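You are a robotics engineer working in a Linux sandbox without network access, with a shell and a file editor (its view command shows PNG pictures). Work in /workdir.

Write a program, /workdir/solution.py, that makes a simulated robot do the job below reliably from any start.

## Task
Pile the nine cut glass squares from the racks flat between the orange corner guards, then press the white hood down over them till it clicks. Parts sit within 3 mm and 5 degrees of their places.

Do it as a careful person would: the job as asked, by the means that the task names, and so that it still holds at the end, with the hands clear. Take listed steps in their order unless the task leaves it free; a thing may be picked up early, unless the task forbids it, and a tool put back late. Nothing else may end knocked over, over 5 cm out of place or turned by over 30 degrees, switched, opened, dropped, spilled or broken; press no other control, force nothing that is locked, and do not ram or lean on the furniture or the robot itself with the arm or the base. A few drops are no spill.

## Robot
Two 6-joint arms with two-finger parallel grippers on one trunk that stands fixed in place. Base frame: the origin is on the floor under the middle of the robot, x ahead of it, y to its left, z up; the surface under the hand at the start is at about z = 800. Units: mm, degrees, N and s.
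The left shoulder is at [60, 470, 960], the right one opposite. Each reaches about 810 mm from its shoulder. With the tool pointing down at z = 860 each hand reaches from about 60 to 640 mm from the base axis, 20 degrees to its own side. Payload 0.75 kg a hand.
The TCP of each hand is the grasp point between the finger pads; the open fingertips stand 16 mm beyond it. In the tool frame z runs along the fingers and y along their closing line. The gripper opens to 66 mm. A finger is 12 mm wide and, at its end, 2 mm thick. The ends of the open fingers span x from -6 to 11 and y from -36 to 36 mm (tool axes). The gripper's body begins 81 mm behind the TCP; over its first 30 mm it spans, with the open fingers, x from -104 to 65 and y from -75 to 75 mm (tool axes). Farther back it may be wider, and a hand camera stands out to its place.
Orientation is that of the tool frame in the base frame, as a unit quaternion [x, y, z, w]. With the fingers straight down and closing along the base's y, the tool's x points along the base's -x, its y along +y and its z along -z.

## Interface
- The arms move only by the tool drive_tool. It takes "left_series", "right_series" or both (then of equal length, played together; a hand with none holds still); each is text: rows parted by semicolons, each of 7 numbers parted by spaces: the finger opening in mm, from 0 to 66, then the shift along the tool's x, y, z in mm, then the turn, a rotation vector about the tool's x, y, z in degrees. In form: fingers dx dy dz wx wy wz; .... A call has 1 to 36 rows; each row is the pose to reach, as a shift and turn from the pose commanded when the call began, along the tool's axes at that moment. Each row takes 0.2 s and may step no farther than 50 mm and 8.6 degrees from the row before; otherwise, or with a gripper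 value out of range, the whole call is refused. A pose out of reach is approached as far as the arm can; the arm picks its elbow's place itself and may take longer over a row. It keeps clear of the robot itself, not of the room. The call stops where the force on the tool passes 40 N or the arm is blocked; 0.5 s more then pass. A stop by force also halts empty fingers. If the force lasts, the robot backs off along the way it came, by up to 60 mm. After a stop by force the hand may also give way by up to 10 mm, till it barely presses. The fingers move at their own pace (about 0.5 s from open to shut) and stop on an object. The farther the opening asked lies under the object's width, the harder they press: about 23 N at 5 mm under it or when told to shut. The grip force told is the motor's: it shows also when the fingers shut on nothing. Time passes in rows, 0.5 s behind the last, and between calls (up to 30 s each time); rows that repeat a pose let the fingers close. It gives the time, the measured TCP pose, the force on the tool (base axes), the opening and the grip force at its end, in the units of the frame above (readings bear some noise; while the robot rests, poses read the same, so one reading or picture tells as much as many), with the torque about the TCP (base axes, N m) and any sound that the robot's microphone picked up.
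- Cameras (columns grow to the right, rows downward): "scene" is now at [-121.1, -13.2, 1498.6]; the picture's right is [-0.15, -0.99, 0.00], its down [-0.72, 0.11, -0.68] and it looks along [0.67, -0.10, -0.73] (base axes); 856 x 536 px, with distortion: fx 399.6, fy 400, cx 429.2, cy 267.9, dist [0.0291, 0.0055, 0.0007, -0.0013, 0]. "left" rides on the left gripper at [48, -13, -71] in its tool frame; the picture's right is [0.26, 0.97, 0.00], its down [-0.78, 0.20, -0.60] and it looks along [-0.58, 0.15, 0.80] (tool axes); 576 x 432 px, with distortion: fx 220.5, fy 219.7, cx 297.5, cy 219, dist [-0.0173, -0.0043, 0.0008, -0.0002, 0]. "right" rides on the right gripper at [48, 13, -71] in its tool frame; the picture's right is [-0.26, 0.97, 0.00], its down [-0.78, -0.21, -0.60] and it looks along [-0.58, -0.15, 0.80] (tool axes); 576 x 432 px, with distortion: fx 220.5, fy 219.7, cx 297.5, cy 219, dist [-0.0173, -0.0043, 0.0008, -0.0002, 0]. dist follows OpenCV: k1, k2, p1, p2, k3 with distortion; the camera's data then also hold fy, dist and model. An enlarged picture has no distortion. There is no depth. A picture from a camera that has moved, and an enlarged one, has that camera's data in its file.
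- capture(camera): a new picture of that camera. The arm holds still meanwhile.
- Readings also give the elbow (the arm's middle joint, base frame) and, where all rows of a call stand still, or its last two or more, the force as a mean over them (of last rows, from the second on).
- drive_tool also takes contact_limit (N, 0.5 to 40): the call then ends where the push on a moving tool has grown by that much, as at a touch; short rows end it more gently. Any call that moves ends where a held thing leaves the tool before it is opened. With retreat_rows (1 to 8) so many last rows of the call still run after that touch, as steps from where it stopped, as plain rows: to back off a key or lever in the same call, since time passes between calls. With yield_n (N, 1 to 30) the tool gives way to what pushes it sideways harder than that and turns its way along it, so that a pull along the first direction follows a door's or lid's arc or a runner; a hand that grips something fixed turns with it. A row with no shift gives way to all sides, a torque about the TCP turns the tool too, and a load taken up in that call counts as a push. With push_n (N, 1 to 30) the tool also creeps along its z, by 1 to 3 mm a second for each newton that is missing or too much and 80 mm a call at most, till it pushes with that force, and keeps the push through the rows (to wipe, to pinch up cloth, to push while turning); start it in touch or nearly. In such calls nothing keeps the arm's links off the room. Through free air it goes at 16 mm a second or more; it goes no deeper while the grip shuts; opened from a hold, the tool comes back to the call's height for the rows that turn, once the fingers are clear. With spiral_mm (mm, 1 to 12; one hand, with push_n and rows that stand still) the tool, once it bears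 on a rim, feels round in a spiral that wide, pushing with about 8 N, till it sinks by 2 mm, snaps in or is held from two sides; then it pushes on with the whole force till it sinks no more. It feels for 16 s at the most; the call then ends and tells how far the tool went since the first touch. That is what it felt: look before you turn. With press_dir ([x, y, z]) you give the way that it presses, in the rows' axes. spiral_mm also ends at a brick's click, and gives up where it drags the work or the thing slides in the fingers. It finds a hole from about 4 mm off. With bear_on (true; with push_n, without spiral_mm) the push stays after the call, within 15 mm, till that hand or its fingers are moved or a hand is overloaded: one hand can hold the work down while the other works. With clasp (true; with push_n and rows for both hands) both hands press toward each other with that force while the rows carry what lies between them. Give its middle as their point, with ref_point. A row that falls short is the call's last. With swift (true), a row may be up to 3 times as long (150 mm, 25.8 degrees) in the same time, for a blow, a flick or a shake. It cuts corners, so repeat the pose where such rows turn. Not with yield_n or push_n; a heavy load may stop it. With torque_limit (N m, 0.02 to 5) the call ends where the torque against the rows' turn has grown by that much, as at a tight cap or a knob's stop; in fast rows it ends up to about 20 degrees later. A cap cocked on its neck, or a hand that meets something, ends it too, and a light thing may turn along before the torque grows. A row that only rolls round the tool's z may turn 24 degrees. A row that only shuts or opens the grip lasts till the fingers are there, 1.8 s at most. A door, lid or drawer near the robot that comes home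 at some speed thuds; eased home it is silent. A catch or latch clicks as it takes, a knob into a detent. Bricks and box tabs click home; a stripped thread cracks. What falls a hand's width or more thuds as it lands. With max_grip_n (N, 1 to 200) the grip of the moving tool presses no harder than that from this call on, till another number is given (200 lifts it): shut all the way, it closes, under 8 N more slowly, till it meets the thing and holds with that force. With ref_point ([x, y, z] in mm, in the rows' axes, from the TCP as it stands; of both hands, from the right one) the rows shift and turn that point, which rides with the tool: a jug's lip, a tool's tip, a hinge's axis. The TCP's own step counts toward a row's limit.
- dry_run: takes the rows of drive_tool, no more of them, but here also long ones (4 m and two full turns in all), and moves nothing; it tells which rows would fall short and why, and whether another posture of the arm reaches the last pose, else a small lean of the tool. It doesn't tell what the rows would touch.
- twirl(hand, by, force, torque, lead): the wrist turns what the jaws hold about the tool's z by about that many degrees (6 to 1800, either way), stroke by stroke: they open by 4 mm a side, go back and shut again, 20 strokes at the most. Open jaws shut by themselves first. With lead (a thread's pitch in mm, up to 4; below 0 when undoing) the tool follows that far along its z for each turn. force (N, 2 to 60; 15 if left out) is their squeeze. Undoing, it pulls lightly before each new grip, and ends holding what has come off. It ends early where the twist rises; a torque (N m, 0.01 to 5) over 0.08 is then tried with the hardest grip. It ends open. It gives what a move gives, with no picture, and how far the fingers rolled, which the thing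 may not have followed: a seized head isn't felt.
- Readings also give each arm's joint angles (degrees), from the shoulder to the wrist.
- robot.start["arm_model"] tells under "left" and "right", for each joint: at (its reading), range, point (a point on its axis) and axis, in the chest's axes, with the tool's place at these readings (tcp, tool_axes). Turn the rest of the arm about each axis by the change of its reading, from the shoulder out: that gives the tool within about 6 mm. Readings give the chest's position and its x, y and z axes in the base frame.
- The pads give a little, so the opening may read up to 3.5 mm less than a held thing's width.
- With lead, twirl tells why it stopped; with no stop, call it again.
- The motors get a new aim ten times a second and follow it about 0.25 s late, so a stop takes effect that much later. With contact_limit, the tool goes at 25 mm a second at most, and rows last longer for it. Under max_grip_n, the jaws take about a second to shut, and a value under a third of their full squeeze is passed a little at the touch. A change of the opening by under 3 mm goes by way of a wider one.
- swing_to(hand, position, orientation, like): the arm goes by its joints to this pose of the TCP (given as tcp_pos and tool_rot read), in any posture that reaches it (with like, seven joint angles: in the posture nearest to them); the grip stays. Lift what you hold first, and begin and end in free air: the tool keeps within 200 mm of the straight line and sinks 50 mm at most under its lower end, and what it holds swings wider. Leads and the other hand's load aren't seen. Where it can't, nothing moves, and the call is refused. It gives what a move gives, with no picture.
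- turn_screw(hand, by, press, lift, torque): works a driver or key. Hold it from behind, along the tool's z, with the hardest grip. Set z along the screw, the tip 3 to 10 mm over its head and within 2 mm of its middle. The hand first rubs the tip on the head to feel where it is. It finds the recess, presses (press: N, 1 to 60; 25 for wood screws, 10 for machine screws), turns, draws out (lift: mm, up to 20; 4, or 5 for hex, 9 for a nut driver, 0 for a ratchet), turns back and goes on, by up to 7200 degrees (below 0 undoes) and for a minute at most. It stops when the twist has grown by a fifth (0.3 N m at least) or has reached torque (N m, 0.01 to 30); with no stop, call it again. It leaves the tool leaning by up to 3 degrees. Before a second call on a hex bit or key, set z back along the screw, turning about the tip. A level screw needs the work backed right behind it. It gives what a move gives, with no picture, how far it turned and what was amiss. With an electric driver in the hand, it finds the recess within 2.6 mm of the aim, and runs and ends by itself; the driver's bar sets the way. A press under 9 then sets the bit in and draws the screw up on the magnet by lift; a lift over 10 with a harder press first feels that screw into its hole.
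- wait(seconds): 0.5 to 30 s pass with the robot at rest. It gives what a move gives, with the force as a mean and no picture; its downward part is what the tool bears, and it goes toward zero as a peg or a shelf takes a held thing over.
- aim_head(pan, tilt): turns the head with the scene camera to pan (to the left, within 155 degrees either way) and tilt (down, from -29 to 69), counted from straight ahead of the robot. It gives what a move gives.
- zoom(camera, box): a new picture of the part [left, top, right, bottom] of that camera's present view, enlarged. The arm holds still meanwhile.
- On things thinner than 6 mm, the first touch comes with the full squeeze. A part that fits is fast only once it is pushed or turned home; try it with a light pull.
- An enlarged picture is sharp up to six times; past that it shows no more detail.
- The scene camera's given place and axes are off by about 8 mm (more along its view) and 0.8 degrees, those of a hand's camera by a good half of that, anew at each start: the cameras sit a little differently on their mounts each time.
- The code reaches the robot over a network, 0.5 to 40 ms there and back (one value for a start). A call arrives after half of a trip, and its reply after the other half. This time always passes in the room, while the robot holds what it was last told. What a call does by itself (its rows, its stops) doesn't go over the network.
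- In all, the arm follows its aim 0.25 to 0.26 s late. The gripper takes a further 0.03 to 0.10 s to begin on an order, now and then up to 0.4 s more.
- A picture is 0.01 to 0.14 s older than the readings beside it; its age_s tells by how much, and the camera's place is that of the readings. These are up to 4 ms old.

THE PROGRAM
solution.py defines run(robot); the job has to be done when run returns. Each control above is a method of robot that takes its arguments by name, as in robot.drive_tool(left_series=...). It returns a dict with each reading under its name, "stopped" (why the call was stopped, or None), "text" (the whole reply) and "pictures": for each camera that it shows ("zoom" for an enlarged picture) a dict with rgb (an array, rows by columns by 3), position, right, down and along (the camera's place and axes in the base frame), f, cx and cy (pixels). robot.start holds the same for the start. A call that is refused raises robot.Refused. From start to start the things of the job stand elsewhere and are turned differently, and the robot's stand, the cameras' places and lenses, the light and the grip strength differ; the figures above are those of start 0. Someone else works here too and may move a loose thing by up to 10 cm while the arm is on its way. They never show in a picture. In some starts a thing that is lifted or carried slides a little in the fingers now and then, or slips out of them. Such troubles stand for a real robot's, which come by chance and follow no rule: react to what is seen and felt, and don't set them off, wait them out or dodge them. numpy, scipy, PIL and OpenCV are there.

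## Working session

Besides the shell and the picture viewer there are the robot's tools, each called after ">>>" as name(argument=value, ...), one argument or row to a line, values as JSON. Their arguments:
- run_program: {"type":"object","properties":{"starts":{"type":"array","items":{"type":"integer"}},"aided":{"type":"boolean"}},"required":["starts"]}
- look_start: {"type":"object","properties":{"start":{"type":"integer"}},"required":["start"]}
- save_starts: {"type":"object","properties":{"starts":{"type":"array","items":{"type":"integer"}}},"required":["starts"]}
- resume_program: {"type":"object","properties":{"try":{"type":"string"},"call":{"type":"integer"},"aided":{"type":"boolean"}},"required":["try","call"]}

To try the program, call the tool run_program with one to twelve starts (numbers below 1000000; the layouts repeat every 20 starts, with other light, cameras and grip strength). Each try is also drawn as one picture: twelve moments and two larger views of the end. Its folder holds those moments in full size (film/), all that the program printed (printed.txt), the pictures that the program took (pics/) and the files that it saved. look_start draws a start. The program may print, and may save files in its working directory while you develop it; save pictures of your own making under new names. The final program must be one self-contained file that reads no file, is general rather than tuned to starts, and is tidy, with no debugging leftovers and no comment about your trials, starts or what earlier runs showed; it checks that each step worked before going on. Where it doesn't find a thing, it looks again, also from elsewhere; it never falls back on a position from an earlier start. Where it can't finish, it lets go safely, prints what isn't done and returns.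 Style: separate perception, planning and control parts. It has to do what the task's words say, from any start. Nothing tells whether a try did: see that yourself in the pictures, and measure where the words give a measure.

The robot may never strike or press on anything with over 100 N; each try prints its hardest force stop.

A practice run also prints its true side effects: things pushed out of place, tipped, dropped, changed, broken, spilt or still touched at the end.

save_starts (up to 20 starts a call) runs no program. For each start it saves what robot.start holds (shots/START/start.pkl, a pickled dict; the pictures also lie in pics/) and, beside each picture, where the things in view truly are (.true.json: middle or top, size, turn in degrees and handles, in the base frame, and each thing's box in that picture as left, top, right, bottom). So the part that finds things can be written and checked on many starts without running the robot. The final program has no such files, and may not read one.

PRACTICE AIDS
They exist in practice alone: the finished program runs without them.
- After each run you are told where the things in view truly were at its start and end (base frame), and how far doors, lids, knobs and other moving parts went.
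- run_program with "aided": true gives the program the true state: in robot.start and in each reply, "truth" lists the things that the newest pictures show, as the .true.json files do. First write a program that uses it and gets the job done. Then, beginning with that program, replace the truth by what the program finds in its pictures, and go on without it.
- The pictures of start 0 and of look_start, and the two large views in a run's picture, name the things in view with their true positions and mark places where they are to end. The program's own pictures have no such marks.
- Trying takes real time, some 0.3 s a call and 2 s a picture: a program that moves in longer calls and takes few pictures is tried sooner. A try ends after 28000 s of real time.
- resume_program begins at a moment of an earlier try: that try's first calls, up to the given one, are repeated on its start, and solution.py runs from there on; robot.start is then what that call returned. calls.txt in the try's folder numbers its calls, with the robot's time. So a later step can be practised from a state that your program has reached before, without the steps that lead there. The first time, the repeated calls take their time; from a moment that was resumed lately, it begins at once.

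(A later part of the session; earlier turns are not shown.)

View /workdir/pics/m.png

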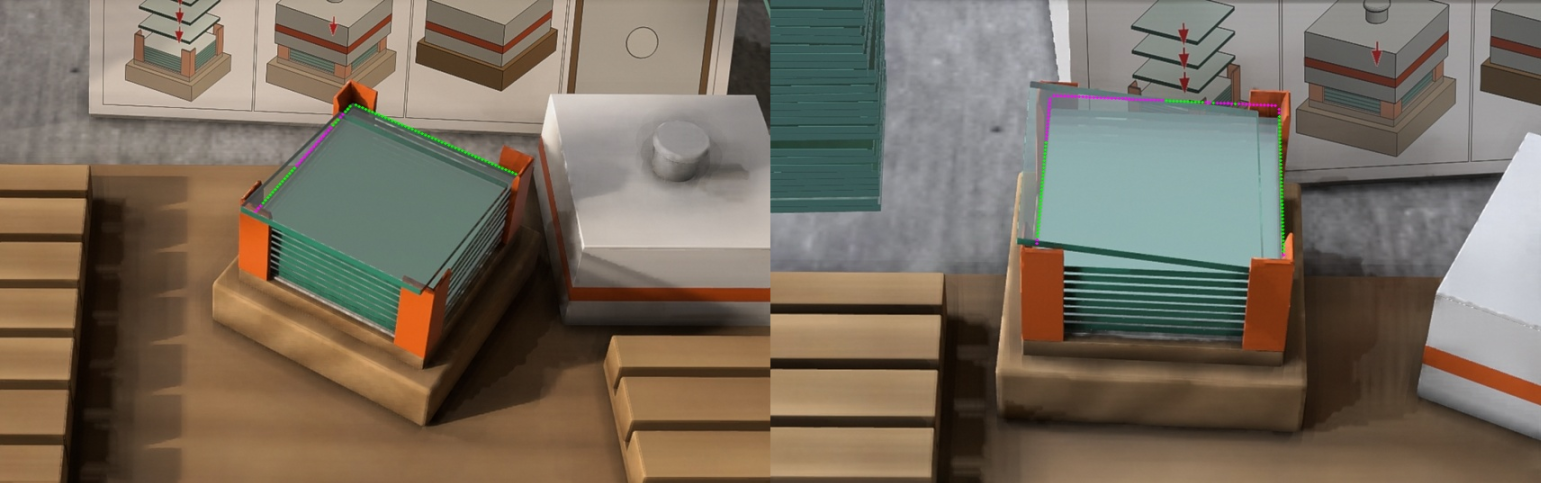

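```bash
cd /workdir; ls; ls runs | tail -30; wc -l src/*.py; cat build.sh; cat src/a_geometry.py
```

```text
__pycache__
build.sh
crop.py
dev
fit0.py
mont.py
pics
runs
shots
sol.py
solution.py
src
start0
tab.py
002_start1
003_start1
004_start1
005_start1
006_start1
007_start1
008_start4
009_start4
010_start4
011_start1
011_start4
012_start1
012_start4
013_start1
014_start11
015_start11
015_start6
016_start11
017_start14
018_start2
018_start8
019_start18
019_start2
019_start5
019_start9
  210 src/a_geometry.py
  496 src/b_perception.py
  250 src/c_planning.py
  430 src/d_control.py
 1386 total
#!/bin/bash
cd /workdir/src
python3 - <<'P'
import glob
open('/workdir/sol.py','w').write('\n\n\n'.join(open(f).read().strip('\n') for f in sorted(glob.glob('[a-z]_*.py')))+'\n')
P
"""Pile nine glass squares between the corner guards and press the hood over them.

The file has four parts: shapes and dimensions, perception, planning, control.
Lengths are in mm and angles in degrees; a pose is a 4 x 4 matrix.
"""
import itertools
from collections import namedtuple

import cv2
import numpy as np
from scipy.spatial import ConvexHull
from scipy.spatial.transform import Rotation

# =============================================================================
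# Shapes and dimensions
# =============================================================================

UP = np.array([0.0, 0.0, 1.0])


def pose(rotation=None, position=(0, 0, 0)):
    matrix = np.eye(4)
    if rotation is not None:
        matrix[:3, :3] = rotation
    matrix[:3, 3] = position
    return matrix


def shift(x=0.0, y=0.0, z=0.0):
    return pose(position=(x, y, z))


def turn(axis, angle):
    """The pose (or poses) that turn by an angle about the axis 'x', 'y' or 'z'."""
    i, j = {"x": (1, 2), "y": (2, 0), "z": (0, 1)}[axis]
    c, s = np.cos(np.radians(angle)), np.sin(np.radians(angle))
    matrix = np.tile(np.eye(4), (*np.shape(angle), 1, 1))
    matrix[..., i, i], matrix[..., i, j], matrix[..., j, i], matrix[..., j, j] = c, -s, s, c
    return matrix


def inverse(matrix):
    rotation = matrix[:3, :3].T
    return pose(rotation, -rotation @ matrix[:3, 3])


def apply(matrix, points):
    return np.asarray(points, float) @ matrix[:3, :3].T + matrix[:3, 3]


def to_step(matrix):
    """A pose as six numbers: the shift and the rotation vector."""
    return np.r_[matrix[:3, 3], Rotation.from_matrix(matrix[:3, :3]).as_rotvec(degrees=True)]


def from_step(step):
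    step = np.asarray(step, float)
    return pose(Rotation.from_rotvec(step[3:], degrees=True).as_matrix(), step[:3])


def gap(a, b):
    """Distance and angle between two poses."""
    step = to_step(inverse(a) @ b)
    return np.linalg.norm(step[:3]), np.linalg.norm(step[3:])


def tool_reading(reply, hand):
    return pose(Rotation.from_quat(reply[hand + "_tool_rot"]).as_matrix(), reply[hand + "_tcp_pos"])


def heading(matrix):
    return np.degrees(np.arctan2(matrix[1, 0], matrix[0, 0]))


def unit(vectors):
    return vectors / (np.linalg.norm(vectors, axis=-1, keepdims=True) + 1e-12)


def line(start, end, count=12):
    """Poses on the straight way from one pose to another, without the first."""
    spin = Rotation.from_matrix(start[:3, :3].T @ end[:3, :3]).as_rotvec()
    return np.array([pose(start[:3, :3] @ Rotation.from_rotvec(share * spin).as_matrix(),
                          start[:3, 3] + share * (end[:3, 3] - start[:3, 3]))
                     for share in np.arange(1, count + 1) / count])


class Solid:
    """A convex body, given by its corners."""

    def __init__(self, corners):
        self.corners = np.asarray(corners, float)
        hull = ConvexHull(self.corners)
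        self.planes = hull.equations
        edges = [(*np.delete(hull.simplices[face], k), face, other)
                 for face, others in enumerate(hull.neighbors) for k, other in enumerate(others)
                 if face < other and self.planes[face, :3] @ self.planes[other, :3] < 0.999]
        self.edges = np.array(edges)

    def moved(self, placed):
        return Solid(apply(placed, self.corners))

    def seen_edges(self, eye, creases):
        """The end points of the outline as seen from the eye, with the creases within it if asked."""
        front = self.planes[:, :3] @ eye + self.planes[:, 3] > 0
        a, b = front[self.edges[:, 2]], front[self.edges[:, 3]]
        return self.corners[self.edges[(a | b) if creases else (a != b), :2]]

    def along_edges(self, spacing):
        """The corners, and points between them on every edge."""
        ends = self.corners[self.edges[:, :2]]
        return np.vstack([self.corners] + [np.linspace(a, b, int(np.linalg.norm(b - a) / spacing) + 2)[1:-1]
                                           for a, b in ends])

    def meets(self, eye, points, reach):
        """Whether the rays from the eye meet the body within reach times their way to the points."""
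        rate = (points - eye) @ self.planes[:, :3].T
        cross = -(self.planes[:, :3] @ eye + self.planes[:, 3]) / np.where(rate == 0, 1e-9, rate)
        enter = np.where(rate < 0, cross, 0).max(axis=1)
        leave = np.where(rate >= 0, cross, reach).min(axis=1)
        return enter < np.minimum(leave, reach)


def box(x, y, z):
    return Solid(list(itertools.product(x, y, z)))


def both(half):
    return -half, half


BOARD_Z = 809.0

# A pane's frame: origin in the middle of its upper edge face, x along that edge, z down the pane.
PANE_SIDE, PANE_THICK, PANE_COUNT = 109.0, 5.0, 9
ARRIS = 0.75                                        # the bevel round its green edge faces
FLAT = pose([[0, 0, 1], [1, 0, 0], [0, 1, 0]])      # a pane on its back, its upper edge toward -x

# The board's frame: origin in the middle of its top, x away from the robot, z up.
PANE_TOP, RACK_TOP = 117.0, 28.0
RACKS = {"left": [(x, 200.0) for x in (-90.0, -54.0, -18.0, 18.0, 54.0, 90.0)],
         "right": [(x, -200.0) for x in (-116.0, -80.0, -44.0)]}

# The base's frame: origin in the middle of its underside, z up.
PLINTH_HALF, PLINTH_TOP = 71.0, 32.0
GUARD_FOOT, GUARD_TOP = 42.5, 98.0
GUARD_INNER, GUARD_OUTER, GUARD_END = 56.0, 60.0, 41.3
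PAD_TOP = 45.0

# The hood's frame: origin in the middle of its rim, z up.
HOOD_HALF, HOOD_TOP, KNOB_TOP, KNOB_RADIUS = 63.5, 69.5, 91.5, 15.0
STRIPE = (22.0, 34.0)

# The tool's frame: origin at the TCP, z along the fingers, y along their closing line.
FINGER_TIP, FINGER_MIDDLE, WIDE_OPEN = 16.0, 2.0, 66.0
# Sections through a finger: z, the span in x, and the span outward from half the opening.
FINGER_WEDGE = ((FINGER_TIP, (-2.0, 7.9), (0.0, 1.4)), (-30.0, (-17.3, 17.3), (3.9, 20.6)))
FINGER_ROOT = ((-30.0, (-17.3, 19.0), (3.9, 21.0)), (-42.0, (-21.0, 27.0), (5.0, 25.0)),
               (-55.0, (-24.0, 29.0), (6.0, 27.0)), (-81.0, (-20.0, 22.0), (6.0, 28.0)))

GRIPPER_BODY = (((-22, 36), both(75), (-111, -81)), ((-104, -22), both(25), (-125, -81)),
                ((32, 65), both(30), (-100, -71)))


class Kinematics:
    """One arm's six joints: waist, shoulder, elbow, forearm roll, wrist pitch and wrist roll."""

    MOVING = [0, 1, 3, 4, 5, 6]

    def __init__(self, start, hand):
        model = start["arm_model"][hand]
        shoulder, elbow, wrist = np.array(model["point"], float)[[1, 3, 5]]
        self.root = pose(np.transpose(start["chest axes"]), start["chest position"]) @ shift(*shoulder)
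        self.sense = model["axis"][0][2]
        self.upper, self.fore = np.linalg.norm(elbow - shoulder), np.linalg.norm(wrist - elbow)
        self.hand = np.linalg.norm(model["tcp"] - wrist)
        self.crook = np.degrees(np.arccos((elbow - shoulder)[2] / self.upper)) - model["at"][1]
        self.limits = np.array(model["range"], float)[self.MOVING]

    def links(self, joints):
        """The poses of the forearm (at the wrist) and of the tool."""
        q = np.moveaxis(np.asarray(joints, float), -1, 0)
        forearm = (self.root @ turn("z", self.sense * q[0]) @ turn("y", q[1] + self.crook) @ shift(z=self.upper)
                   @ turn("y", q[2] - self.crook) @ shift(z=self.fore) @ turn("z", self.sense * q[3]))
        return forearm, forearm @ turn("y", q[4]) @ turn("z", self.sense * q[5]) @ shift(z=self.hand)

    def tool(self, joints):
        return self.links(joints)[1]

    def solve(self, tools):
        """The joints for these poses, with the elbow up and the wrist unflipped; NaN beyond reach."""
        local = inverse(self.root) @ np.asarray(tools) @ shift(z=-self.hand)
        x, y, z = np.moveaxis(local[..., :3, 3], -1, 0)
        far = np.sqrt(x * x + y * y + z * z)
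        with np.errstate(invalid="ignore"):
            lift = np.degrees(np.arccos((self.upper ** 2 + far ** 2 - self.fore ** 2) / (2 * self.upper * far)))
            bend = np.degrees(np.arccos((far ** 2 - self.upper ** 2 - self.fore ** 2) / (2 * self.upper * self.fore)))
        waist, lean = np.degrees(np.arctan2(y, x)), np.degrees(np.arctan2(np.hypot(x, y), z)) - lift
        wrist = turn("y", -lean - bend) @ turn("z", -waist) @ local
        roll, pitch, spin = np.degrees([np.arctan2(wrist[..., 1, 2], wrist[..., 0, 2]),
                                        np.arccos(np.clip(wrist[..., 2, 2], -1, 1)),
                                        np.arctan2(wrist[..., 2, 1], -wrist[..., 2, 0])])
        return np.stack([self.sense * waist, lean - self.crook, bend + self.crook,
                         self.sense * roll, pitch, self.sense * spin], axis=-1)

    def slack(self, joints):
        """How far these postures keep from the joints' limits, full stretch and a straight wrist."""
        joints = np.asarray(joints)
        to_limits = np.minimum(joints - self.limits[:, 0], self.limits[:, 1] - joints).min(axis=-1)
        slack = np.minimum(to_limits, np.minimum(0.5 * (joints[..., 2] - self.crook - 10), joints[..., 4] - 12))
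        return np.nan_to_num(slack, nan=-99.0)
```

```bash
cd /workdir; cat src/b_perception.py
```

```text
# =============================================================================
# Perception
# =============================================================================

# How the inside of an edge differs from its outside.
RED, GREEN, LIGHT, ANY = range(4)

Part = namedtuple("Part", "solid cue creases keep", defaults=(False, None))
Model = namedtuple("Model", "parts opaque", defaults=((),))
Edges = namedtuple("Edges", "point along outward cue part")


class Fit(namedtuple("Fit", "pose step doubt found sought")):
    """A model's pose in the camera's frame; found and sought count the edge points of each part."""

    @property
    def support(self):
        return self.found.sum() / max(self.sought.sum(), 1)

    @property
    def clear(self):
        """Whether the picture shows the thing beyond doubt."""
        return self.support > 0.58 and self.found.sum() >= 40

    @property
    def contrary(self):
        """Whether the thing's place is in view and the thing is not there."""
        return self.support < 0.35 and self.sought.sum() >= 20


class Picture:
    """A camera's picture with its lens, and a mask of what is in the way."""

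    def __init__(self, shot):
        self.rgb = np.asarray(shot["rgb"], np.float32)
        self.size = np.array(self.rgb.shape[1::-1])
        self.focal = np.array([shot["f"], shot.get("fy", shot["f"])], float)
        self.centre = np.array([shot["cx"], shot["cy"]], float)
        self.dist = np.array(shot.get("dist", np.zeros(5)), float)
        axes = np.column_stack([shot["right"], shot["down"], shot["along"]])
        self.pose = pose(Rotation.from_matrix(axes).as_matrix(), shot["position"])
        self.clear = np.ones(self.rgb.shape[:2], np.uint8)
        red, green, _ = cv2.split(cv2.GaussianBlur(self.rgb, (0, 0), 0.6))
        redness = (red - green) / (red + green + 16)
        lightness = 0.4 * np.log(cv2.GaussianBlur(self.rgb.min(axis=2), (0, 0), 0.6) + 25)
        self.tone = np.dstack([redness, lightness])
        self._slopes = {}

    def project(self, points):
        """Pixels of points given in the camera's frame."""
        depth = np.maximum(points[..., 2], 5.0)
        x, y = points[..., 0] / depth, points[..., 1] / depth
        if self.dist.any():
            k1, k2, p1, p2, k3 = self.dist
            r2 = np.minimum(x * x + y * y, 4.0)
            radial = 1 + r2 * (k1 + r2 * (k2 + r2 * k3))
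            x, y = (x * radial + 2 * p1 * x * y + p2 * (r2 + 2 * x * x),
                    y * radial + p1 * (r2 + 2 * y * y) + 2 * p2 * x * y)
        return np.stack([x, y], axis=-1) * self.focal + self.centre

    def cover(self, solids, placed, margin=3):
        """Mask out these bodies; placed is their pose in the camera's frame."""
        for solid in solids:
            ends = apply(placed, solid.corners[solid.edges[:, :2]])
            points = np.linspace(ends[:, 0], ends[:, 1], 8).reshape(-1, 3)
            points = points[points[:, 2] > 6]
            if len(points) > 2:
                outline = cv2.convexHull(np.clip(self.project(points), -2e4, 2e4).astype(np.int32))
                cv2.fillConvexPoly(self.clear, outline, 0)
                cv2.polylines(self.clear, [outline], True, 0, 2 * margin)
        self._slopes.clear()

    def lookup(self, layer, pixels):
        """A layer's values at these pixels, and zero outside the picture."""
        x, y = np.rint(pixels[..., 0]).astype(int), np.rint(pixels[..., 1]).astype(int)
        inside = (x > 1) & (x < self.size[0] - 2) & (y > 1) & (y < self.size[1] - 2)
        values = layer[np.where(inside, y, 0), np.where(inside, x, 0)]
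        return values * (inside if values.ndim == inside.ndim else inside[..., None])

    def slopes(self, blur):
        """The steps in redness and lightness along x and y, at this blur."""
        if blur not in self._slopes:
            tone = cv2.GaussianBlur(self.tone, (0, 0), blur)
            steps = np.dstack([np.gradient(tone, axis=1), np.gradient(tone, axis=0)])
            self._slopes[blur] = steps * (2.5 * blur * self.clear[..., None]).astype(np.float32)
        return self._slopes[blur]


def edge_strength(steps, cue):
    """How well outward steps in redness and lightness agree with each edge's cue."""
    red, light = steps[..., 0], steps[..., 1]
    return np.select([cue == RED, cue == GREEN, cue == LIGHT], [-red, red, -light], np.hypot(red, light))


def model_edges(model, picture, placed, spacing):
    """Points on the model's edges that show when it has this pose in the camera's frame."""
    eye = inverse(placed)[:3, 3]
    pixel = lambda points: np.linalg.norm(points - eye, axis=-1) / picture.focal[0]
    found = []
    for index, part in enumerate(model.parts):
        ends = part.solid.seen_edges(eye, part.creases)
        seen = picture.project(apply(placed, ends))
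        length = np.minimum(np.linalg.norm(seen[:, 1] - seen[:, 0], axis=1), 900)
        count = np.where(length > 3.5, np.maximum((length - 3) // spacing, 1), 0).astype(int)
        which = np.repeat(np.arange(len(ends)), count)
        share = (np.arange(count.sum()) - np.repeat(np.cumsum(count) - count, count) + 1) / (count[which] + 1)
        a, b = ends[which, 0], ends[which, 1]
        weight = share * pixel(a) / (share * pixel(a) + (1 - share) * pixel(b))
        point = a + (b - a) * weight[:, None]
        outward = unit(np.cross(b - a, point - eye))
        outward *= np.sign(np.sum(outward * (point - part.solid.corners.mean(axis=0)), axis=1))[:, None]
        keep = np.ones(len(point), bool) if part.keep is None else part.keep(point)
        found.append([v[keep] for v in (point, unit(b - a), outward, np.full(len(point), part.cue),
                                        np.full(len(point), index))])
    edges = Edges(*map(np.concatenate, zip(*found)))
    beside = edges.point + edges.outward * (2.0 * pixel(edges.point))[:, None]
    keep = np.ones(len(beside), bool)
    for part in model.parts:
        if part.cue in (RED, GREEN):
            keep &= ~((edges.cue == part.cue) & part.solid.meets(eye, beside, 9.0))
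    for solid in model.opaque:
        keep &= ~solid.meets(eye, edges.point, 0.999)
    return Edges(*(values[keep] for values in edges))


def edge_pixels(edges, picture, placed):
    """Where the edges lie in the picture, and their outward normals there."""
    at, ahead, out = (picture.project(apply(placed, edges.point + 0.1 * way))
                      for way in (0, edges.along, edges.outward))
    normal = unit(ahead - at)[:, ::-1] * (1, -1)
    return at, normal * np.sign(np.sum(normal * (out - at), axis=1))[:, None]


def measure_edges(picture, at, normal, cue, reach):
    """For each edge point, the way along its normal to the likeliest edge, and that edge's strength."""
    way = np.arange(-reach - 1.5, reach + 1.6, 0.5)
    profile = 0
    for aside in (-1, 0, 1):
        grid = (at + aside * normal[:, ::-1] * (1, -1))[:, None] + normal[:, None] * way[:, None]
        profile = profile + cv2.remap(picture.tone, grid.astype(np.float32), None, cv2.INTER_LINEAR,
                                      borderMode=cv2.BORDER_REPLICATE) / 3
    strength = edge_strength(profile[:, 4:] - profile[:, :-4], cue[:, None])
    before, middle, after, way = strength[:, :-2], strength[:, 1:-1], strength[:, 2:], way[3:-3]
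    peaks = np.where((middle >= before) & (middle > after), np.maximum(middle, 0), 0)
    best = np.argmax(np.sqrt(peaks) / (1 + (way / reach) ** 2), axis=1)
    before, middle, after, peak = (v[np.arange(len(at)), best] for v in (before, middle, after, peaks))
    nudge = np.clip(0.5 * (before - after) / np.minimum(before - 2 * middle + after, -1e-6), -0.5, 0.5)
    return way[best] + 0.5 * nudge, peak


class Search:
    """Finds a model in a picture, near the pose in the camera's frame at which it is expected.

    The model is moved by a step of six numbers about its middle; doubt is the covariance of that step.
    """

    FAINT, PIXEL_NOISE, MODEL_ERROR = 0.025, 2.0, 0.7

    def __init__(self, picture, model, expected, doubt):
        self.picture, self.model = picture, model
        self.outer, self.inner = expected @ middle_of(model), inverse(middle_of(model))
        self.doubt, self.prior = doubt, np.linalg.inv(doubt)

    def placed(self, step):
        return self.outer @ from_step(step) @ self.inner

    def surprise(self, steps):
        return np.sum(steps @ self.prior * steps, axis=-1)

    def sample(self):
        """A few of the model's edge points, and their normals in the picture."""
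        edges = model_edges(self.model, self.picture, self.placed(np.zeros(6)), 4)
        at, normal = edge_pixels(edges, self.picture, self.placed(np.zeros(6)))
        near = np.flatnonzero(np.all((at > -60) & (at < self.picture.size + 60), axis=1))
        chosen = near[np.linspace(0, len(near) - 1, min(len(near), 140)).astype(int)]
        return Edges(*(values[chosen] for values in edges)), normal[chosen]

    def rate(self, steps, edges, normal, blur):
        """The mean edge strength under the model for many steps at once."""
        turns = Rotation.from_rotvec(steps[:, 3:], degrees=True).as_matrix()
        points = apply(self.inner, edges.point) @ turns.transpose(0, 2, 1) + steps[:, None, :3]
        slopes = self.picture.lookup(self.picture.slopes(blur), self.picture.project(apply(self.outer, points)))
        outward = slopes[..., :2] * normal[:, :1] + slopes[..., 2:] * normal[:, 1:]
        strength = np.maximum(edge_strength(outward, edges.cue), 0)
        return np.mean(strength / (strength + 0.12), axis=1) * (1 - 0.003 * self.surprise(steps))

    def candidates(self, count):
        """Likely steps, by a random search from coarse to fine."""
        edges, normal = self.sample()
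        if len(normal) < 8:
            return []
        random = np.random.default_rng(0)
        draw = lambda *shape: random.normal(size=(*shape, 6)) @ np.linalg.cholesky(self.doubt).T
        steps = 1.3 * draw(1500 * count)
        steps = steps[np.argsort(-self.rate(steps, edges, normal, 4.0))[:4 * count]]
        for blur, scale in ((4.0, 0.4), (2.5, 0.25), (2.5, 0.15), (1.5, 0.08)):
            trials = steps[:, None] + scale * draw(len(steps), 80)
            trials[:, 0] = steps
            rating = self.rate(trials.reshape(-1, 6), edges, normal, blur).reshape(len(steps), -1)
            steps = trials[np.arange(len(steps)), rating.argmax(axis=1)]
        return steps[np.argsort(-rating.max(axis=1))[:count]]

    def refine(self, step, reaches=(8, 6, 4, 3, 3)):
        """Robust least squares on the edges near the model's."""
        picture, parts = self.picture, len(self.model.parts)
        for reach in reaches:
            edges = model_edges(self.model, picture, self.placed(step), 4)
            at, normal = edge_pixels(edges, picture, self.placed(step))
            shown = picture.lookup(picture.clear, at) > 0
            if shown.sum() < 8:
                return Fit(self.placed(step), step, self.doubt, np.zeros(parts, int), np.zeros(parts, int))
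            edges, at, normal = Edges(*(values[shown] for values in edges)), at[shown], normal[shown]
            offset, strength = measure_edges(picture, at, normal, edges.cue, reach)
            moves = np.column_stack([
                np.sum((picture.project(apply(self.placed(step + 0.01 * axis), edges.point)) - at) * normal, axis=1)
                for axis in np.eye(6)]) / 0.01
            trust = np.where(strength > self.FAINT, strength / (strength + 0.06), 0) / self.PIXEL_NOISE ** 2
            change = np.zeros(6)
            near = np.clip(self.MODEL_ERROR * picture.focal[0] / apply(self.placed(step), edges.point)[:, 2].mean(), 1.2, 2.0)
            for scale in np.linspace(reach, max(reach / 4, near), 6):
                weight = trust / (1 + ((offset - moves @ change) / scale) ** 2) ** 2
                normal_matrix = moves.T @ (moves * weight[:, None]) + self.prior
                change = np.linalg.solve(normal_matrix, moves.T @ (weight * offset) - self.prior @ step)
            step = step + change
        agree = (trust > 0) & (np.abs(offset - moves @ change) < near)
        self.last = edges, at, normal, offset, agree, weight
        return Fit(self.placed(step), step, np.linalg.inv(normal_matrix),
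                   np.bincount(edges.part[agree], minlength=parts), np.bincount(edges.part, minlength=parts))

    def best(self, tries):
        fits = [self.refine(step) for step in [np.zeros(6), *(self.candidates(tries) if tries else [])]]
        return max(fits, key=lambda fit: fit.found.sum() * fit.support - self.surprise(fit.step))


def middle_of(model):
    return shift(*np.mean([part.solid.corners.mean(axis=0) for part in model.parts], axis=0))


def spread(*deviations):
    """The covariance of independent errors."""
    return np.diag(np.square(np.hstack(deviations), dtype=float))


# ---- Models of the things ----------------------------------------------------

def guard_legs():
    section = [(GUARD_INNER, GUARD_FOOT), (GUARD_OUTER, GUARD_FOOT), (GUARD_OUTER, GUARD_TOP),
               (GUARD_OUTER - 0.8, GUARD_TOP), (GUARD_INNER, GUARD_TOP - 6.5)]
    return [Solid(apply(turn("z", angle), [(x, side * y, z) for x, z in section for y in (GUARD_END, x)]))
            for angle in (0, 90, 180, 270) for side in (1, -1)]


def pile_top(count):
    return PAD_TOP + PANE_THICK * count


def base_model(count):
    """The guards, with so many panes between them."""
    pile = box(both(GUARD_INNER - 0.7), both(GUARD_INNER - 0.7), (0, pile_top(count)))
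    return Model([Part(leg, RED) for leg in guard_legs()], [pile])


def pile_model(count):
    """The upper outline of so many panes, in the base's frame."""
    top = pile_top(count) - ARRIS / 2
    pile = box(both(PANE_SIDE / 2), both(PANE_SIDE / 2), (PAD_TOP, top))
    return Model([Part(pile, GREEN, False, lambda p: p[:, 2] > top - 0.01)], guard_legs())


def finger_wedge(side, opening):
    return Solid([(x, side * (opening / 2 + y), z) for z, xs, ys in FINGER_WEDGE for x in xs for y in ys])


def finger_bodies(side, opening):
    """One whole finger with its slide, as convex pieces in the tool's frame."""
    return [Solid([(x, side * (opening / 2 + y), z) for z, xs, ys in sections for x in xs for y in ys])
            for sections in (FINGER_WEDGE, FINGER_ROOT)]


def finger_model(opening):
    return Model([Part(finger_wedge(side, opening), ANY, True, lambda p: p[:, 2] > -24) for side in (-1, 1)])


def pane_body():
    half = np.array([PANE_SIDE, PANE_THICK, PANE_SIDE]) / 2
    return Solid([sign * (half - ARRIS * (1 - face)) + (0, 0, PANE_SIDE / 2)
                  for sign in itertools.product((-1, 1), repeat=3) for face in np.eye(3)])


def pane_strip(placed):
    """A pane's green upper edge face."""
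    return box(both(PANE_SIDE / 2 - ARRIS / 2), both(PANE_THICK / 2 - ARRIS), (-0.01, 0)).moved(placed)


def pane_in_slot(slot):
    return shift(*slot, PANE_TOP) @ turn("y", 90) @ FLAT


def held_pane_model(held, opening):
    """A pane that lies at about this pose between the fingers."""
    fingers = [body.moved(inverse(held)) for side in (-1, 1) for body in finger_bodies(side, opening)]
    at_ends = lambda p: np.abs(p[:, 0]) > PANE_SIDE / 2 - ARRIS - 0.01
    return Model([Part(pane_strip(np.eye(4)), GREEN, False, lambda p: ~at_ends(p)),
                  Part(pane_body(), ANY, False, lambda p: at_ends(p) | (p[:, 2] > 1))], fingers)


def rack_model(slots):
    """The upper edges of the panes in these slots, in the board's frame."""
    return Model([Part(pane_strip(pane_in_slot(slot)), GREEN) for slot in slots])


def hood_body():
    return box(both(HOOD_HALF), both(HOOD_HALF), (0, HOOD_TOP))


def hood_model():
    body = hood_body()
    knob = Solid([(KNOB_RADIUS * np.cos(a), KNOB_RADIUS * np.sin(a), z)
                  for a in np.arange(8) * np.pi / 4 for z in (HOOD_TOP, KNOB_TOP)])
    face = [(HOOD_HALF + d, y, z) for d in (0.01, 0.02) for y in both(HOOD_HALF - 1) for z in STRIPE]
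    along = lambda p: np.abs(p[:, 2] - np.mean(STRIPE)) > 0.49 * (STRIPE[1] - STRIPE[0])
    stripes = [Part(Solid(apply(turn("z", angle), face)), RED, False, along) for angle in (0, 90, 180, 270)]
    return Model([Part(body, ANY, True, lambda p: p[:, 2] > 1), *stripes], [body, knob])


# ---- Keeping track -----------------------------------------------------------

class Belief:
    """A Kalman filter over named groups of numbers: the robot's errors and the places of the things."""

    def __init__(self):
        self.values, self.doubt, self.groups = np.zeros(0), np.zeros((0, 0)), {}

    def __getitem__(self, name):
        return self.values[self.groups[name]]

    def put(self, name, values, doubt):
        """Begin a group, or begin it anew."""
        if name not in self.groups:
            self.groups[name] = slice(len(self.values), len(self.values) + len(values))
            self.values, self.doubt = np.pad(self.values, (0, len(values))), np.pad(self.doubt, (0, len(values)))
        group = self.groups[name]
        self.doubt[group, :] = self.doubt[:, group] = 0
        self.values[group], self.doubt[group, group] = values, doubt

    def loosen(self, name, doubt):
        self.doubt[self.groups[name], self.groups[name]] += doubt

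    def place(self, name):
        """The pose of a thing that stands on the board."""
        x, y, yaw = self[name]
        return shift(x, y, self["level"][0]) @ turn("z", yaw)

    def observe(self, picture, model, expect, slop):
        """Fit a model where expect() puts it in the camera's frame, and learn from the fit if it is clear."""
        middle = middle_of(model)
        back, slopes = inverse(expect() @ middle), []
        for nudge in 0.01 * np.eye(len(self.values)):
            self.values += nudge
            slopes.append(to_step(back @ expect() @ middle) / 0.01)
            self.values -= nudge
        slopes = np.transpose(slopes)
        doubt = slopes @ self.doubt @ slopes.T + slop
        width = np.sqrt(np.trace(doubt[:3, :3]))
        fit = Search(picture, model, expect(), doubt).best(int(np.clip(width / 3, 1, 8)))
        if fit.clear:
            gain = self.doubt @ slopes.T @ np.linalg.inv(doubt)
            self.values += gain @ fit.step
            self.doubt -= gain @ (doubt - fit.doubt) @ gain.T
        return fit


class Camera:
    """Takes pictures, and finds things in them."""

    SLOP = spread(0.5, 0.5, 0.7, 0.25, 0.25, 0.2)

    def __init__(self, robot, belief, name, mount_doubt):
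        self.robot, self.belief, self.name = robot, belief, name
        self.whole = Picture(robot.start["pictures"][name])
        belief.put((name, "mount"), np.zeros(6), mount_doubt)

    def pose(self, picture):
        """Where the camera truly was."""
        return picture.pose @ from_step(self.belief[self.name, "mount"])

    def capture(self):
        self.whole = Picture(self.robot.capture(camera=self.name)["pictures"][self.name])
        return self.whole

    def zoom(self, points, pad=0.08):
        """An enlarged picture of these points; the camera must stand as for the last capture."""
        size = self.whole.size
        pixels = np.clip(self.whole.project(apply(inverse(self.pose(self.whole)), points)), 0, size)
        low, high = pixels.min(axis=0), pixels.max(axis=0)
        part = size * np.clip(np.max((high - low) / size) * (1 + 2 * pad), 1 / 6, 1)
        corner = np.clip((low + high - part) / 2, 0, size - part)
        window = [int(round(value)) for value in (*corner, *(corner + part))]
        return Picture(self.robot.zoom(camera=self.name, box=window)["pictures"]["zoom"])

    def sight(self, picture, name, model):
        """Find a thing near its believed place, and update the belief."""
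        return self.belief.observe(picture, model, lambda: inverse(self.pose(picture)) @ self.belief.place(name), self.SLOP)

    def find(self, picture, model, expected, doubt, tries=3):
        """The fit of a model near a pose, with its pose in the robot's frame."""
        fit = Search(picture, model, inverse(self.pose(picture)) @ expected, doubt).best(tries)
        return fit._replace(pose=self.pose(picture) @ fit.pose)


class SceneCamera(Camera):
    def __init__(self, robot, belief):
        super().__init__(robot, belief, "scene", spread(7, 7, 12, 0.8, 0.8, 0.8))

    def aim(self, pan, tilt):
        self.robot.aim_head(pan=pan, tilt=tilt)
        self.capture()

    def hide(self, picture, *groups):
        """Mask bodies; each group is some bodies and their pose in the robot's frame."""
        for solids, placed in groups:
            picture.cover(solids, inverse(self.pose(picture)) @ placed, 6)
        return picture

    def scan(self, picture, name, model, centre, xs, ys, yaws):
        """Seek a thing at any of these offsets and turns from a pose; tell whether it was found."""
        steps = np.array([(x, y, 0) for x in xs for y in ys], float)
        guesses = []
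        for yaw in yaws:
            search = Search(picture, model, inverse(self.pose(picture)) @ centre @ turn("z", yaw), 1e12 * np.eye(6))
            rating = search.rate(np.pad(apply(turn("z", -yaw), steps), ((0, 0), (0, 3))), *search.sample(), 4.0)
            guesses += [(rating[k], *steps[k, :2], yaw) for k in np.argsort(-rating)[:20]]
        places, fits = [], []
        for _, x, y, yaw in sorted(guesses, reverse=True):
            if len(places) < 4 and all(np.hypot(x - a, y - b) > 20 for a, b in places):
                places.append((x, y))
                fits.append(self.find(picture, model, centre @ shift(x, y) @ turn("z", yaw), spread(8, 8, 8, 1, 1, 2), 1))
        best = max(fits, key=lambda fit: fit.found.sum() * fit.support)
        return best.clear and self.adopt(picture, name, model, best).clear

    def adopt(self, picture, name, model, fit):
        """Believe a thing on the board's level, in the line of sight of this fit."""
        middle = middle_of(model)[:3, 3]
        eye, seen = self.pose(picture)[:3, 3], apply(fit.pose, middle)
        seen = eye + (seen - eye) * (self.belief["level"][0] + middle[2] - eye[2]) / (seen[2] - eye[2])
        x, y, _ = seen - apply(turn("z", heading(fit.pose)), middle)
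        self.belief.put(name, (x, y, heading(fit.pose)), spread(20, 20, 3))
        return self.sight(picture, name, model)


class HandCamera(Camera):
    """A gripper's camera. Its true place on the gripper is found from how the fingers show in it."""

    def __init__(self, robot, belief, hand):
        super().__init__(robot, belief, hand, spread(4, 4, 5, 0.45, 0.45, 0.45))
        self.kinematics = Kinematics(robot.start, hand)
        self.given = inverse(tool_reading(robot.start, hand)) @ self.whole.pose
        belief.put((hand, "joints"), np.zeros(6), spread(1.5, 1.2, 1.2, 3.0, 2.5, 2.5))

    @property
    def mount(self):
        return self.given @ from_step(self.belief[self.name, "mount"])

    def tool(self, picture):
        joints = self.kinematics.solve(picture.pose @ inverse(self.given))
        return self.kinematics.tool(joints + self.belief[self.name, "joints"])

    def pose(self, picture):
        return self.tool(picture) @ self.mount

    def calibrate(self, picture, opening):
        return self.belief.observe(picture, finger_model(opening), lambda: inverse(self.mount),
                                   spread(0.3, 0.3, 0.4, 0.2, 0.2, 0.2))

    def hide(self, picture, opening, solids=()):
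        """Mask the fingers, and these bodies in the tool's frame."""
        fingers = [body for side in (-1, 1) for body in finger_bodies(side, opening)]
        picture.cover(fingers + list(solids), inverse(self.mount))
        return picture

    def sight(self, picture, name, model):
        self.belief.loosen((self.name, "joints"), spread([0.04] * 6))
        return super().sight(picture, name, model)

    def find_held(self, picture, model, held, doubt, slid):
        """The fit of something between the fingers, with its pose in the tool's frame; slid is the doubt after a slide."""
        fit = Search(picture, model, inverse(self.mount) @ held, doubt).best(2)
        if fit.support < 0.8:
            wider = Search(picture, model, inverse(self.mount) @ held, slid).best(6)
            fit = wider if wider.support > fit.support + 0.12 else fit
        return fit._replace(pose=self.mount @ fit.pose)


def outline(placed, half, top):
    """The corners of an upright square thing."""
    return apply(placed, box(both(half), both(half), (0, top)).corners)
```

```bash
cd /workdir; cat src/c_planning.py
```

```text
# =============================================================================
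# Planning
# =============================================================================

def gripper_points(opening):
    solids = [solid for side in (-1, 1) for solid in finger_bodies(side, opening)]
    return np.vstack([solid.along_edges(25) for solid in solids + [box(*spans) for spans in GRIPPER_BODY]])


def carrying(solid, held, opening):
    """Points on the gripper and on what it holds, in the tool's frame."""
    return np.vstack([gripper_points(opening), apply(held, solid.along_edges(25))])


class Room:
    """Where the things are believed to stand, and how far the job has got."""

    def __init__(self, belief):
        self.belief = belief
        self.racked = {rack: list(slots) for rack, slots in RACKS.items()}
        self.piled = 0
        self.hood_is = "aside"      # then "carried", then "on"

    board = property(lambda self: self.belief.place("board"))
    base = property(lambda self: self.belief.place("base"))
    hood = property(lambda self: self.base @ shift(z=PLINTH_TOP) if self.hood_is == "on" else self.belief.place("hood"))

    def obstacles(self):
        """Boxes by name, each as a pose and its spans."""
        found = {"table": (np.eye(4), both(2000), both(2000), (0, BOARD_Z)),
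                 "stock": (self.board, (172, 400), (150, 400), (0, 172)),
                 "leaflet": (self.board @ shift(178) @ turn("y", 22), (0, 200), (-320, 220), (0, 290)),
                 "plinth": (self.base, both(PLINTH_HALF), both(PLINTH_HALF), (0, pile_top(self.piled)))}
        for angle in (0, 90, 180, 270):
            found["guard", angle] = (self.base @ turn("z", angle), (GUARD_END, GUARD_OUTER),
                                     (GUARD_END, GUARD_OUTER), (0, GUARD_TOP))
        if self.hood_is != "carried":
            found["hood"] = (self.hood, both(HOOD_HALF), both(HOOD_HALF), (0, HOOD_TOP))
            found["knob"] = (self.hood, both(KNOB_RADIUS), both(KNOB_RADIUS), (0, KNOB_TOP))
        for rack, slots in RACKS.items():
            (first, y), (last, _) = slots[0], slots[-1]
            found["rack", rack] = (self.board, (first - 25, last + 25), (y - 60, y + 60), (0, RACK_TOP))
            for x, y in self.racked[rack]:
                found["pane", (x, y)] = (self.board @ shift(x, y), both(PANE_THICK / 2), both(PANE_SIDE / 2), (0, PANE_TOP))
        return found

    def clearance(self, kinematics, joints, points, skip=()):
        """The least gap of the arm, and of these points on its tool, to the things not skipped."""
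        forearm, tool = kinematics.links(joints)
        place = lambda poses, local: local @ np.swapaxes(poses[..., :3, :3], -1, -2) + poses[..., None, :3, 3]
        balls = [place(tool, np.outer((-135, -170), UP)), place(forearm, np.outer(-np.arange(0, 301, 50), UP))]
        centres = np.concatenate([place(tool, points), *balls], axis=-2)
        radii = np.r_[np.zeros(len(points)), np.full(centres.shape[-2] - len(points), 45.0)]
        least = np.inf
        for name, (placed, *spans) in self.obstacles().items():
            if name in skip or name[0] in skip:
                continue
            low, high = np.transpose(spans)
            beyond = np.abs(apply(inverse(placed), centres) - (low + high) / 2) - (high - low) / 2
            gaps = np.linalg.norm(np.maximum(beyond, 0), axis=-1) + np.minimum(beyond.max(axis=-1), 0)
            least = np.minimum(least, (gaps - radii).min(axis=-1))
        return least


def plan_route(room, kinematics, start, goal, points, margin=25.0):
    """Postures from one to another through free air: directly, or by way of a third. None if there is no way."""
    needed = min(margin, room.clearance(kinematics, np.array([start, goal]), points).min() - 2)
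    random = np.random.default_rng(0)
    share = np.linspace(0, 1, 25)[:, None]
    for spread in np.r_[0, np.linspace(3, 40, 200)]:
        bulge = spread * random.normal(size=6) * (0.5, 1, 1, 1, 1, 0.5)
        route = start + share * (goal - start) + 4 * share * (1 - share) * bulge
        if (kinematics.slack(route).min() >= min(3, kinematics.slack(route[[0, -1]]).min())
                and room.clearance(kinematics, route, points).min() >= needed):
            return route
    return None


def pane_leaning(tilt, height, gap=0.0):
    """A pane in the base's frame that leans back from the guards at +x, its lowest edge at this height."""
    ahead = GUARD_INNER - PANE_THICK * np.sin(np.radians(tilt)) - gap
    return shift(ahead, 0, height) @ turn("y", tilt) @ FLAT @ shift(0, PANE_THICK / 2, -PANE_SIDE)


class Pick(namedtuple("Pick", "slot flip lean drift")):
    """A pinch on a pane's upper edge. The tool leans in the pane's plane, and drifts to the robot as it lifts."""

    OPENING, DEPTH = 24.0, 20.0

    @property
    def held(self):
        """The pane in the tool's frame."""
        return inverse(shift(z=self.DEPTH) @ turn("y", self.lean) @ shift(z=-FINGER_TIP))

    def tool(self, board, back=0.0):
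        return board @ pane_in_slot(self.slot) @ turn("z", self.flip) @ inverse(self.held) @ shift(z=-back)

    def lift(self, board):
        return np.array([self.tool(board @ shift(-self.drift * share, 0, height))
                         for share, height in ((0, 40), (0.5, 95), (1, 150))])

    def key_poses(self, board):
        return np.array([self.tool(board, back) for back in (110, 50, 0)] + list(self.lift(board)))


class Lay(namedtuple("Lay", "side flip tilt")):
    """A pane is stood against the two far guards, let go, and eased down on the lower finger.

    The poses are the tool's, for a base at this pose and a pane that lies at held in the tool's frame.
    """

    ABOVE, ENTRY = 140.0, GUARD_TOP + 8      # heights of the pane's lowest edge on the way in
    GAP = 7.0                                # it keeps off the far guards as it goes down, or it would wedge
    REST, TIP_GAP, PULL = 13.0, 3.0, 14.0    # the edge's place up the finger, the tip's gap to the pile, its way out

    def around(self, base, held, pane):
        return base @ turn("z", self.side) @ pane @ turn("z", self.flip) @ inverse(held)

    def holding(self, base, held, height, gap):
        return self.around(base, held, pane_leaning(self.tilt, height, gap))

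    def viewing(self, base, held, camera):
        """A pose from which the camera at this place on the tool sees all four guards beside the pane."""
        below = -1 if self.flip == 0 else 1
        spot = (-10, 80 * below, 190) if below * camera[1] > 0 else (12, 108 * below, 190)
        tool = self.holding(base, held, 0, 0)
        tool = shift(*(apply(base, (0, 0, 70)) - apply(tool, spot))) @ tool
        lowest = apply(inverse(base) @ tool @ held, (0, 0, PANE_SIDE))[2]
        return shift(z=shortfall(lowest, self.ABOVE + 10)) @ tool

    def lowering(self, base, held, piled):
        """With the jaws wide open: down along the arc of the pane's near edge."""
        tip = apply(inverse(held), [(x, 0, FINGER_TIP) for x in FINGER_WEDGE[0][1]])[:, 2].mean()
        to_pane = turn("y", self.tilt) @ FLAT @ shift(0, WIDE_OPEN / 2 + 0.085 * self.REST, self.REST - tip)
        first = self.tilt - np.degrees(np.arcsin((WIDE_OPEN - PANE_THICK) / 2 / PANE_SIDE))
        last = np.degrees(np.arcsin((self.TIP_GAP + (self.REST + 2) * np.sin(np.radians(self.tilt))) / PANE_SIDE))
        edges = [apply(pane_leaning(angle, pile_top(piled)), (0, -PANE_THICK / 2, 0))
                 for angle in np.linspace(first, last, 12)]
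        return np.array([self.around(base, held, shift(*edge) @ to_pane) for edge in edges])

    def away(self, base, tool, back, up):
        """The tool's pose, drawn back from the base and raised."""
        side = base @ turn("z", self.side)
        return side @ shift(-back, 0, up) @ inverse(side) @ tool

    def key_poses(self, base, held, piled, camera):
        shut = [self.holding(base, held, height, gap) for height, gap in ((self.ABOVE, self.GAP), (self.ENTRY, self.GAP), (pile_top(piled), 0))]
        arc = self.lowering(base, held, piled)
        out = [self.away(base, arc[-1], self.PULL, up) for up in (0, 90)]
        return np.array([self.viewing(base, held, camera), *shut, *arc[[5, -1]], *out])


def shortfall(value, wanted):
    return max(wanted - value, 0.0)


def rate_picks(room, kinematics, slot):
    """The feasible pinches on a pane, each with its cost and its last posture."""
    fingers = gripper_points(Pick.OPENING)
    for flip, lean, drift in itertools.product((0, 180), (0, -15, 15, -30, 30, -45, 45), (0, 70)):
        pick = Pick(slot, flip, lean, drift)
        joints = kinematics.solve(pick.key_poses(room.board))
        slack = kinematics.slack(joints).min()
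        if slack < 2 or np.abs(np.diff(joints, axis=0)).max() > 60:
            continue
        skip = [("pane", slot)]
        clearance = min(room.clearance(kinematics, joints[:3], fingers, skip).min(),
                        room.clearance(kinematics, joints[3:], carrying(pane_body(), pick.held, PANE_THICK), skip).min())
        if clearance > 6:
            yield 2 * shortfall(slack, 16) + abs(lean) / 3 + drift / 35 + shortfall(clearance, 10), pick, joints[-1]


def rate_lays(room, kinematics, held, camera):
    """The feasible ways to lay a pane that is held so, each with its cost and its first posture."""
    shut, wide = carrying(pane_body(), held, PANE_THICK), gripper_points(WIDE_OPEN)
    for side, flip, tilt in itertools.product((0, 90, 180, 270), (0, 180), (38, 45, 52, 60, 66, 72)):
        lay = Lay(side, flip, tilt)
        joints = kinematics.solve(lay.key_poses(room.base, held, room.piled, camera))
        slack = kinematics.slack(joints).min()
        if slack < 2 or np.abs(np.diff(joints, axis=0)).max() > 60:
            continue
        clearance = min(room.clearance(kinematics, joints[:4], shut, ("plinth", "guard")).min(),
                        room.clearance(kinematics, joints[3:], wide, ("plinth",)).min())
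        if clearance > 6:
            yield 2 * shortfall(slack, 16) + abs(tilt - 60) / 3 + 1.5 * shortfall(clearance, 18), lay, joints[0]


def plan_lay(room, kinematics, camera, held, joints):
    """The best way to lay a pane that is held so, from this posture; None if there is none."""
    plans = [(cost + np.abs(above - joints).max() / 40, lay) for cost, lay, above in rate_lays(room, kinematics, held, camera)]
    return min(plans)[1] if plans else None


def plan_pane(room, kinematics, camera, slot):
    """The best pick and lay of one pane by one arm, with their cost; None if there is none."""
    lays, plans = {}, []
    for cost, pick, lifted in rate_picks(room, kinematics, slot):
        if pick.lean not in lays:
            lays[pick.lean] = list(rate_lays(room, kinematics, pick.held, camera))
        plans += [(cost + more + np.abs(above - lifted).max() / 40, pick, lay) for more, lay, above in lays[pick.lean]]
    return min(plans, default=None)


class Cover(namedtuple("Cover", "yaw tilt side")):
    """A grip on the hood's knob, and the turn with which the hood goes on the base."""

    ABOVE, ENTRY = GUARD_TOP + 30, GUARD_TOP + 8      # heights of the rim on the way in

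    @property
    def held(self):
        """The hood in the tool's frame; the fingertips keep just above its top."""
        tips = FINGER_TIP * np.cos(np.radians(self.tilt)) + 8 * abs(np.sin(np.radians(self.tilt)))
        return shift(FINGER_MIDDLE) @ turn("y", 180 - self.tilt) @ turn("z", -self.yaw) @ shift(z=-HOOD_TOP - 3 - tips)

    def tool(self, hood, up=0.0, back=0.0):
        return hood @ shift(z=up) @ inverse(self.held) @ shift(z=-back)

    def holding(self, base, held, height):
        return base @ turn("z", self.side) @ shift(z=height) @ inverse(held)

    def viewing(self, placed):
        """A pose from which the camera sees all of the hood or the base, clear of the fingers."""
        return self.tool(placed, 20, 70)

    def taking(self, hood):
        return np.array([self.viewing(hood), self.tool(hood, 15, 25), self.tool(hood), self.tool(hood, self.ABOVE)])

    def setting(self, base):
        hood = base @ turn("z", self.side)
        return np.array([self.viewing(hood @ shift(z=20)), self.tool(hood, self.ABOVE), self.tool(hood, PLINTH_TOP),
                         self.tool(hood, PLINTH_TOP - 30)])


def plan_hood(room, kinematics):
    """The best way for one arm to put the hood on, with its cost; None if there is none."""
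    tilts = (0, -15, 15, -30, 30, -40, 40, -50, 50, -60, 60)
    covers = [Cover(*choice) for choice in itertools.product(range(0, 360, 15), tilts, (0, 90, 180, 270))]
    hood, base = room.hood, room.base
    joints = kinematics.solve([np.vstack([cover.taking(hood), cover.setting(base)]) for cover in covers])
    slack = kinematics.slack(joints).min(axis=1)
    turns = np.abs(np.diff(joints, axis=1)).max(axis=(1, 2))
    plans, gripper = [], gripper_points(WIDE_OPEN)
    for k in np.flatnonzero((slack > 2) & (turns < 120)):
        cost = 2 * shortfall(slack[k], 16) + abs(covers[k].tilt) / 2 + turns[k] / 40
        if not plans or cost < min(plans)[0]:
            clearance = min(room.clearance(kinematics, joints[k, :-1], gripper, ("hood", "knob")).min(),
                            room.clearance(kinematics, joints[k, 2], gripper[gripper[:, 2] < -60]))
            if clearance > 6:
                plans.append((cost + shortfall(clearance, 18), covers[k]))
    return min(plans, default=None)
```

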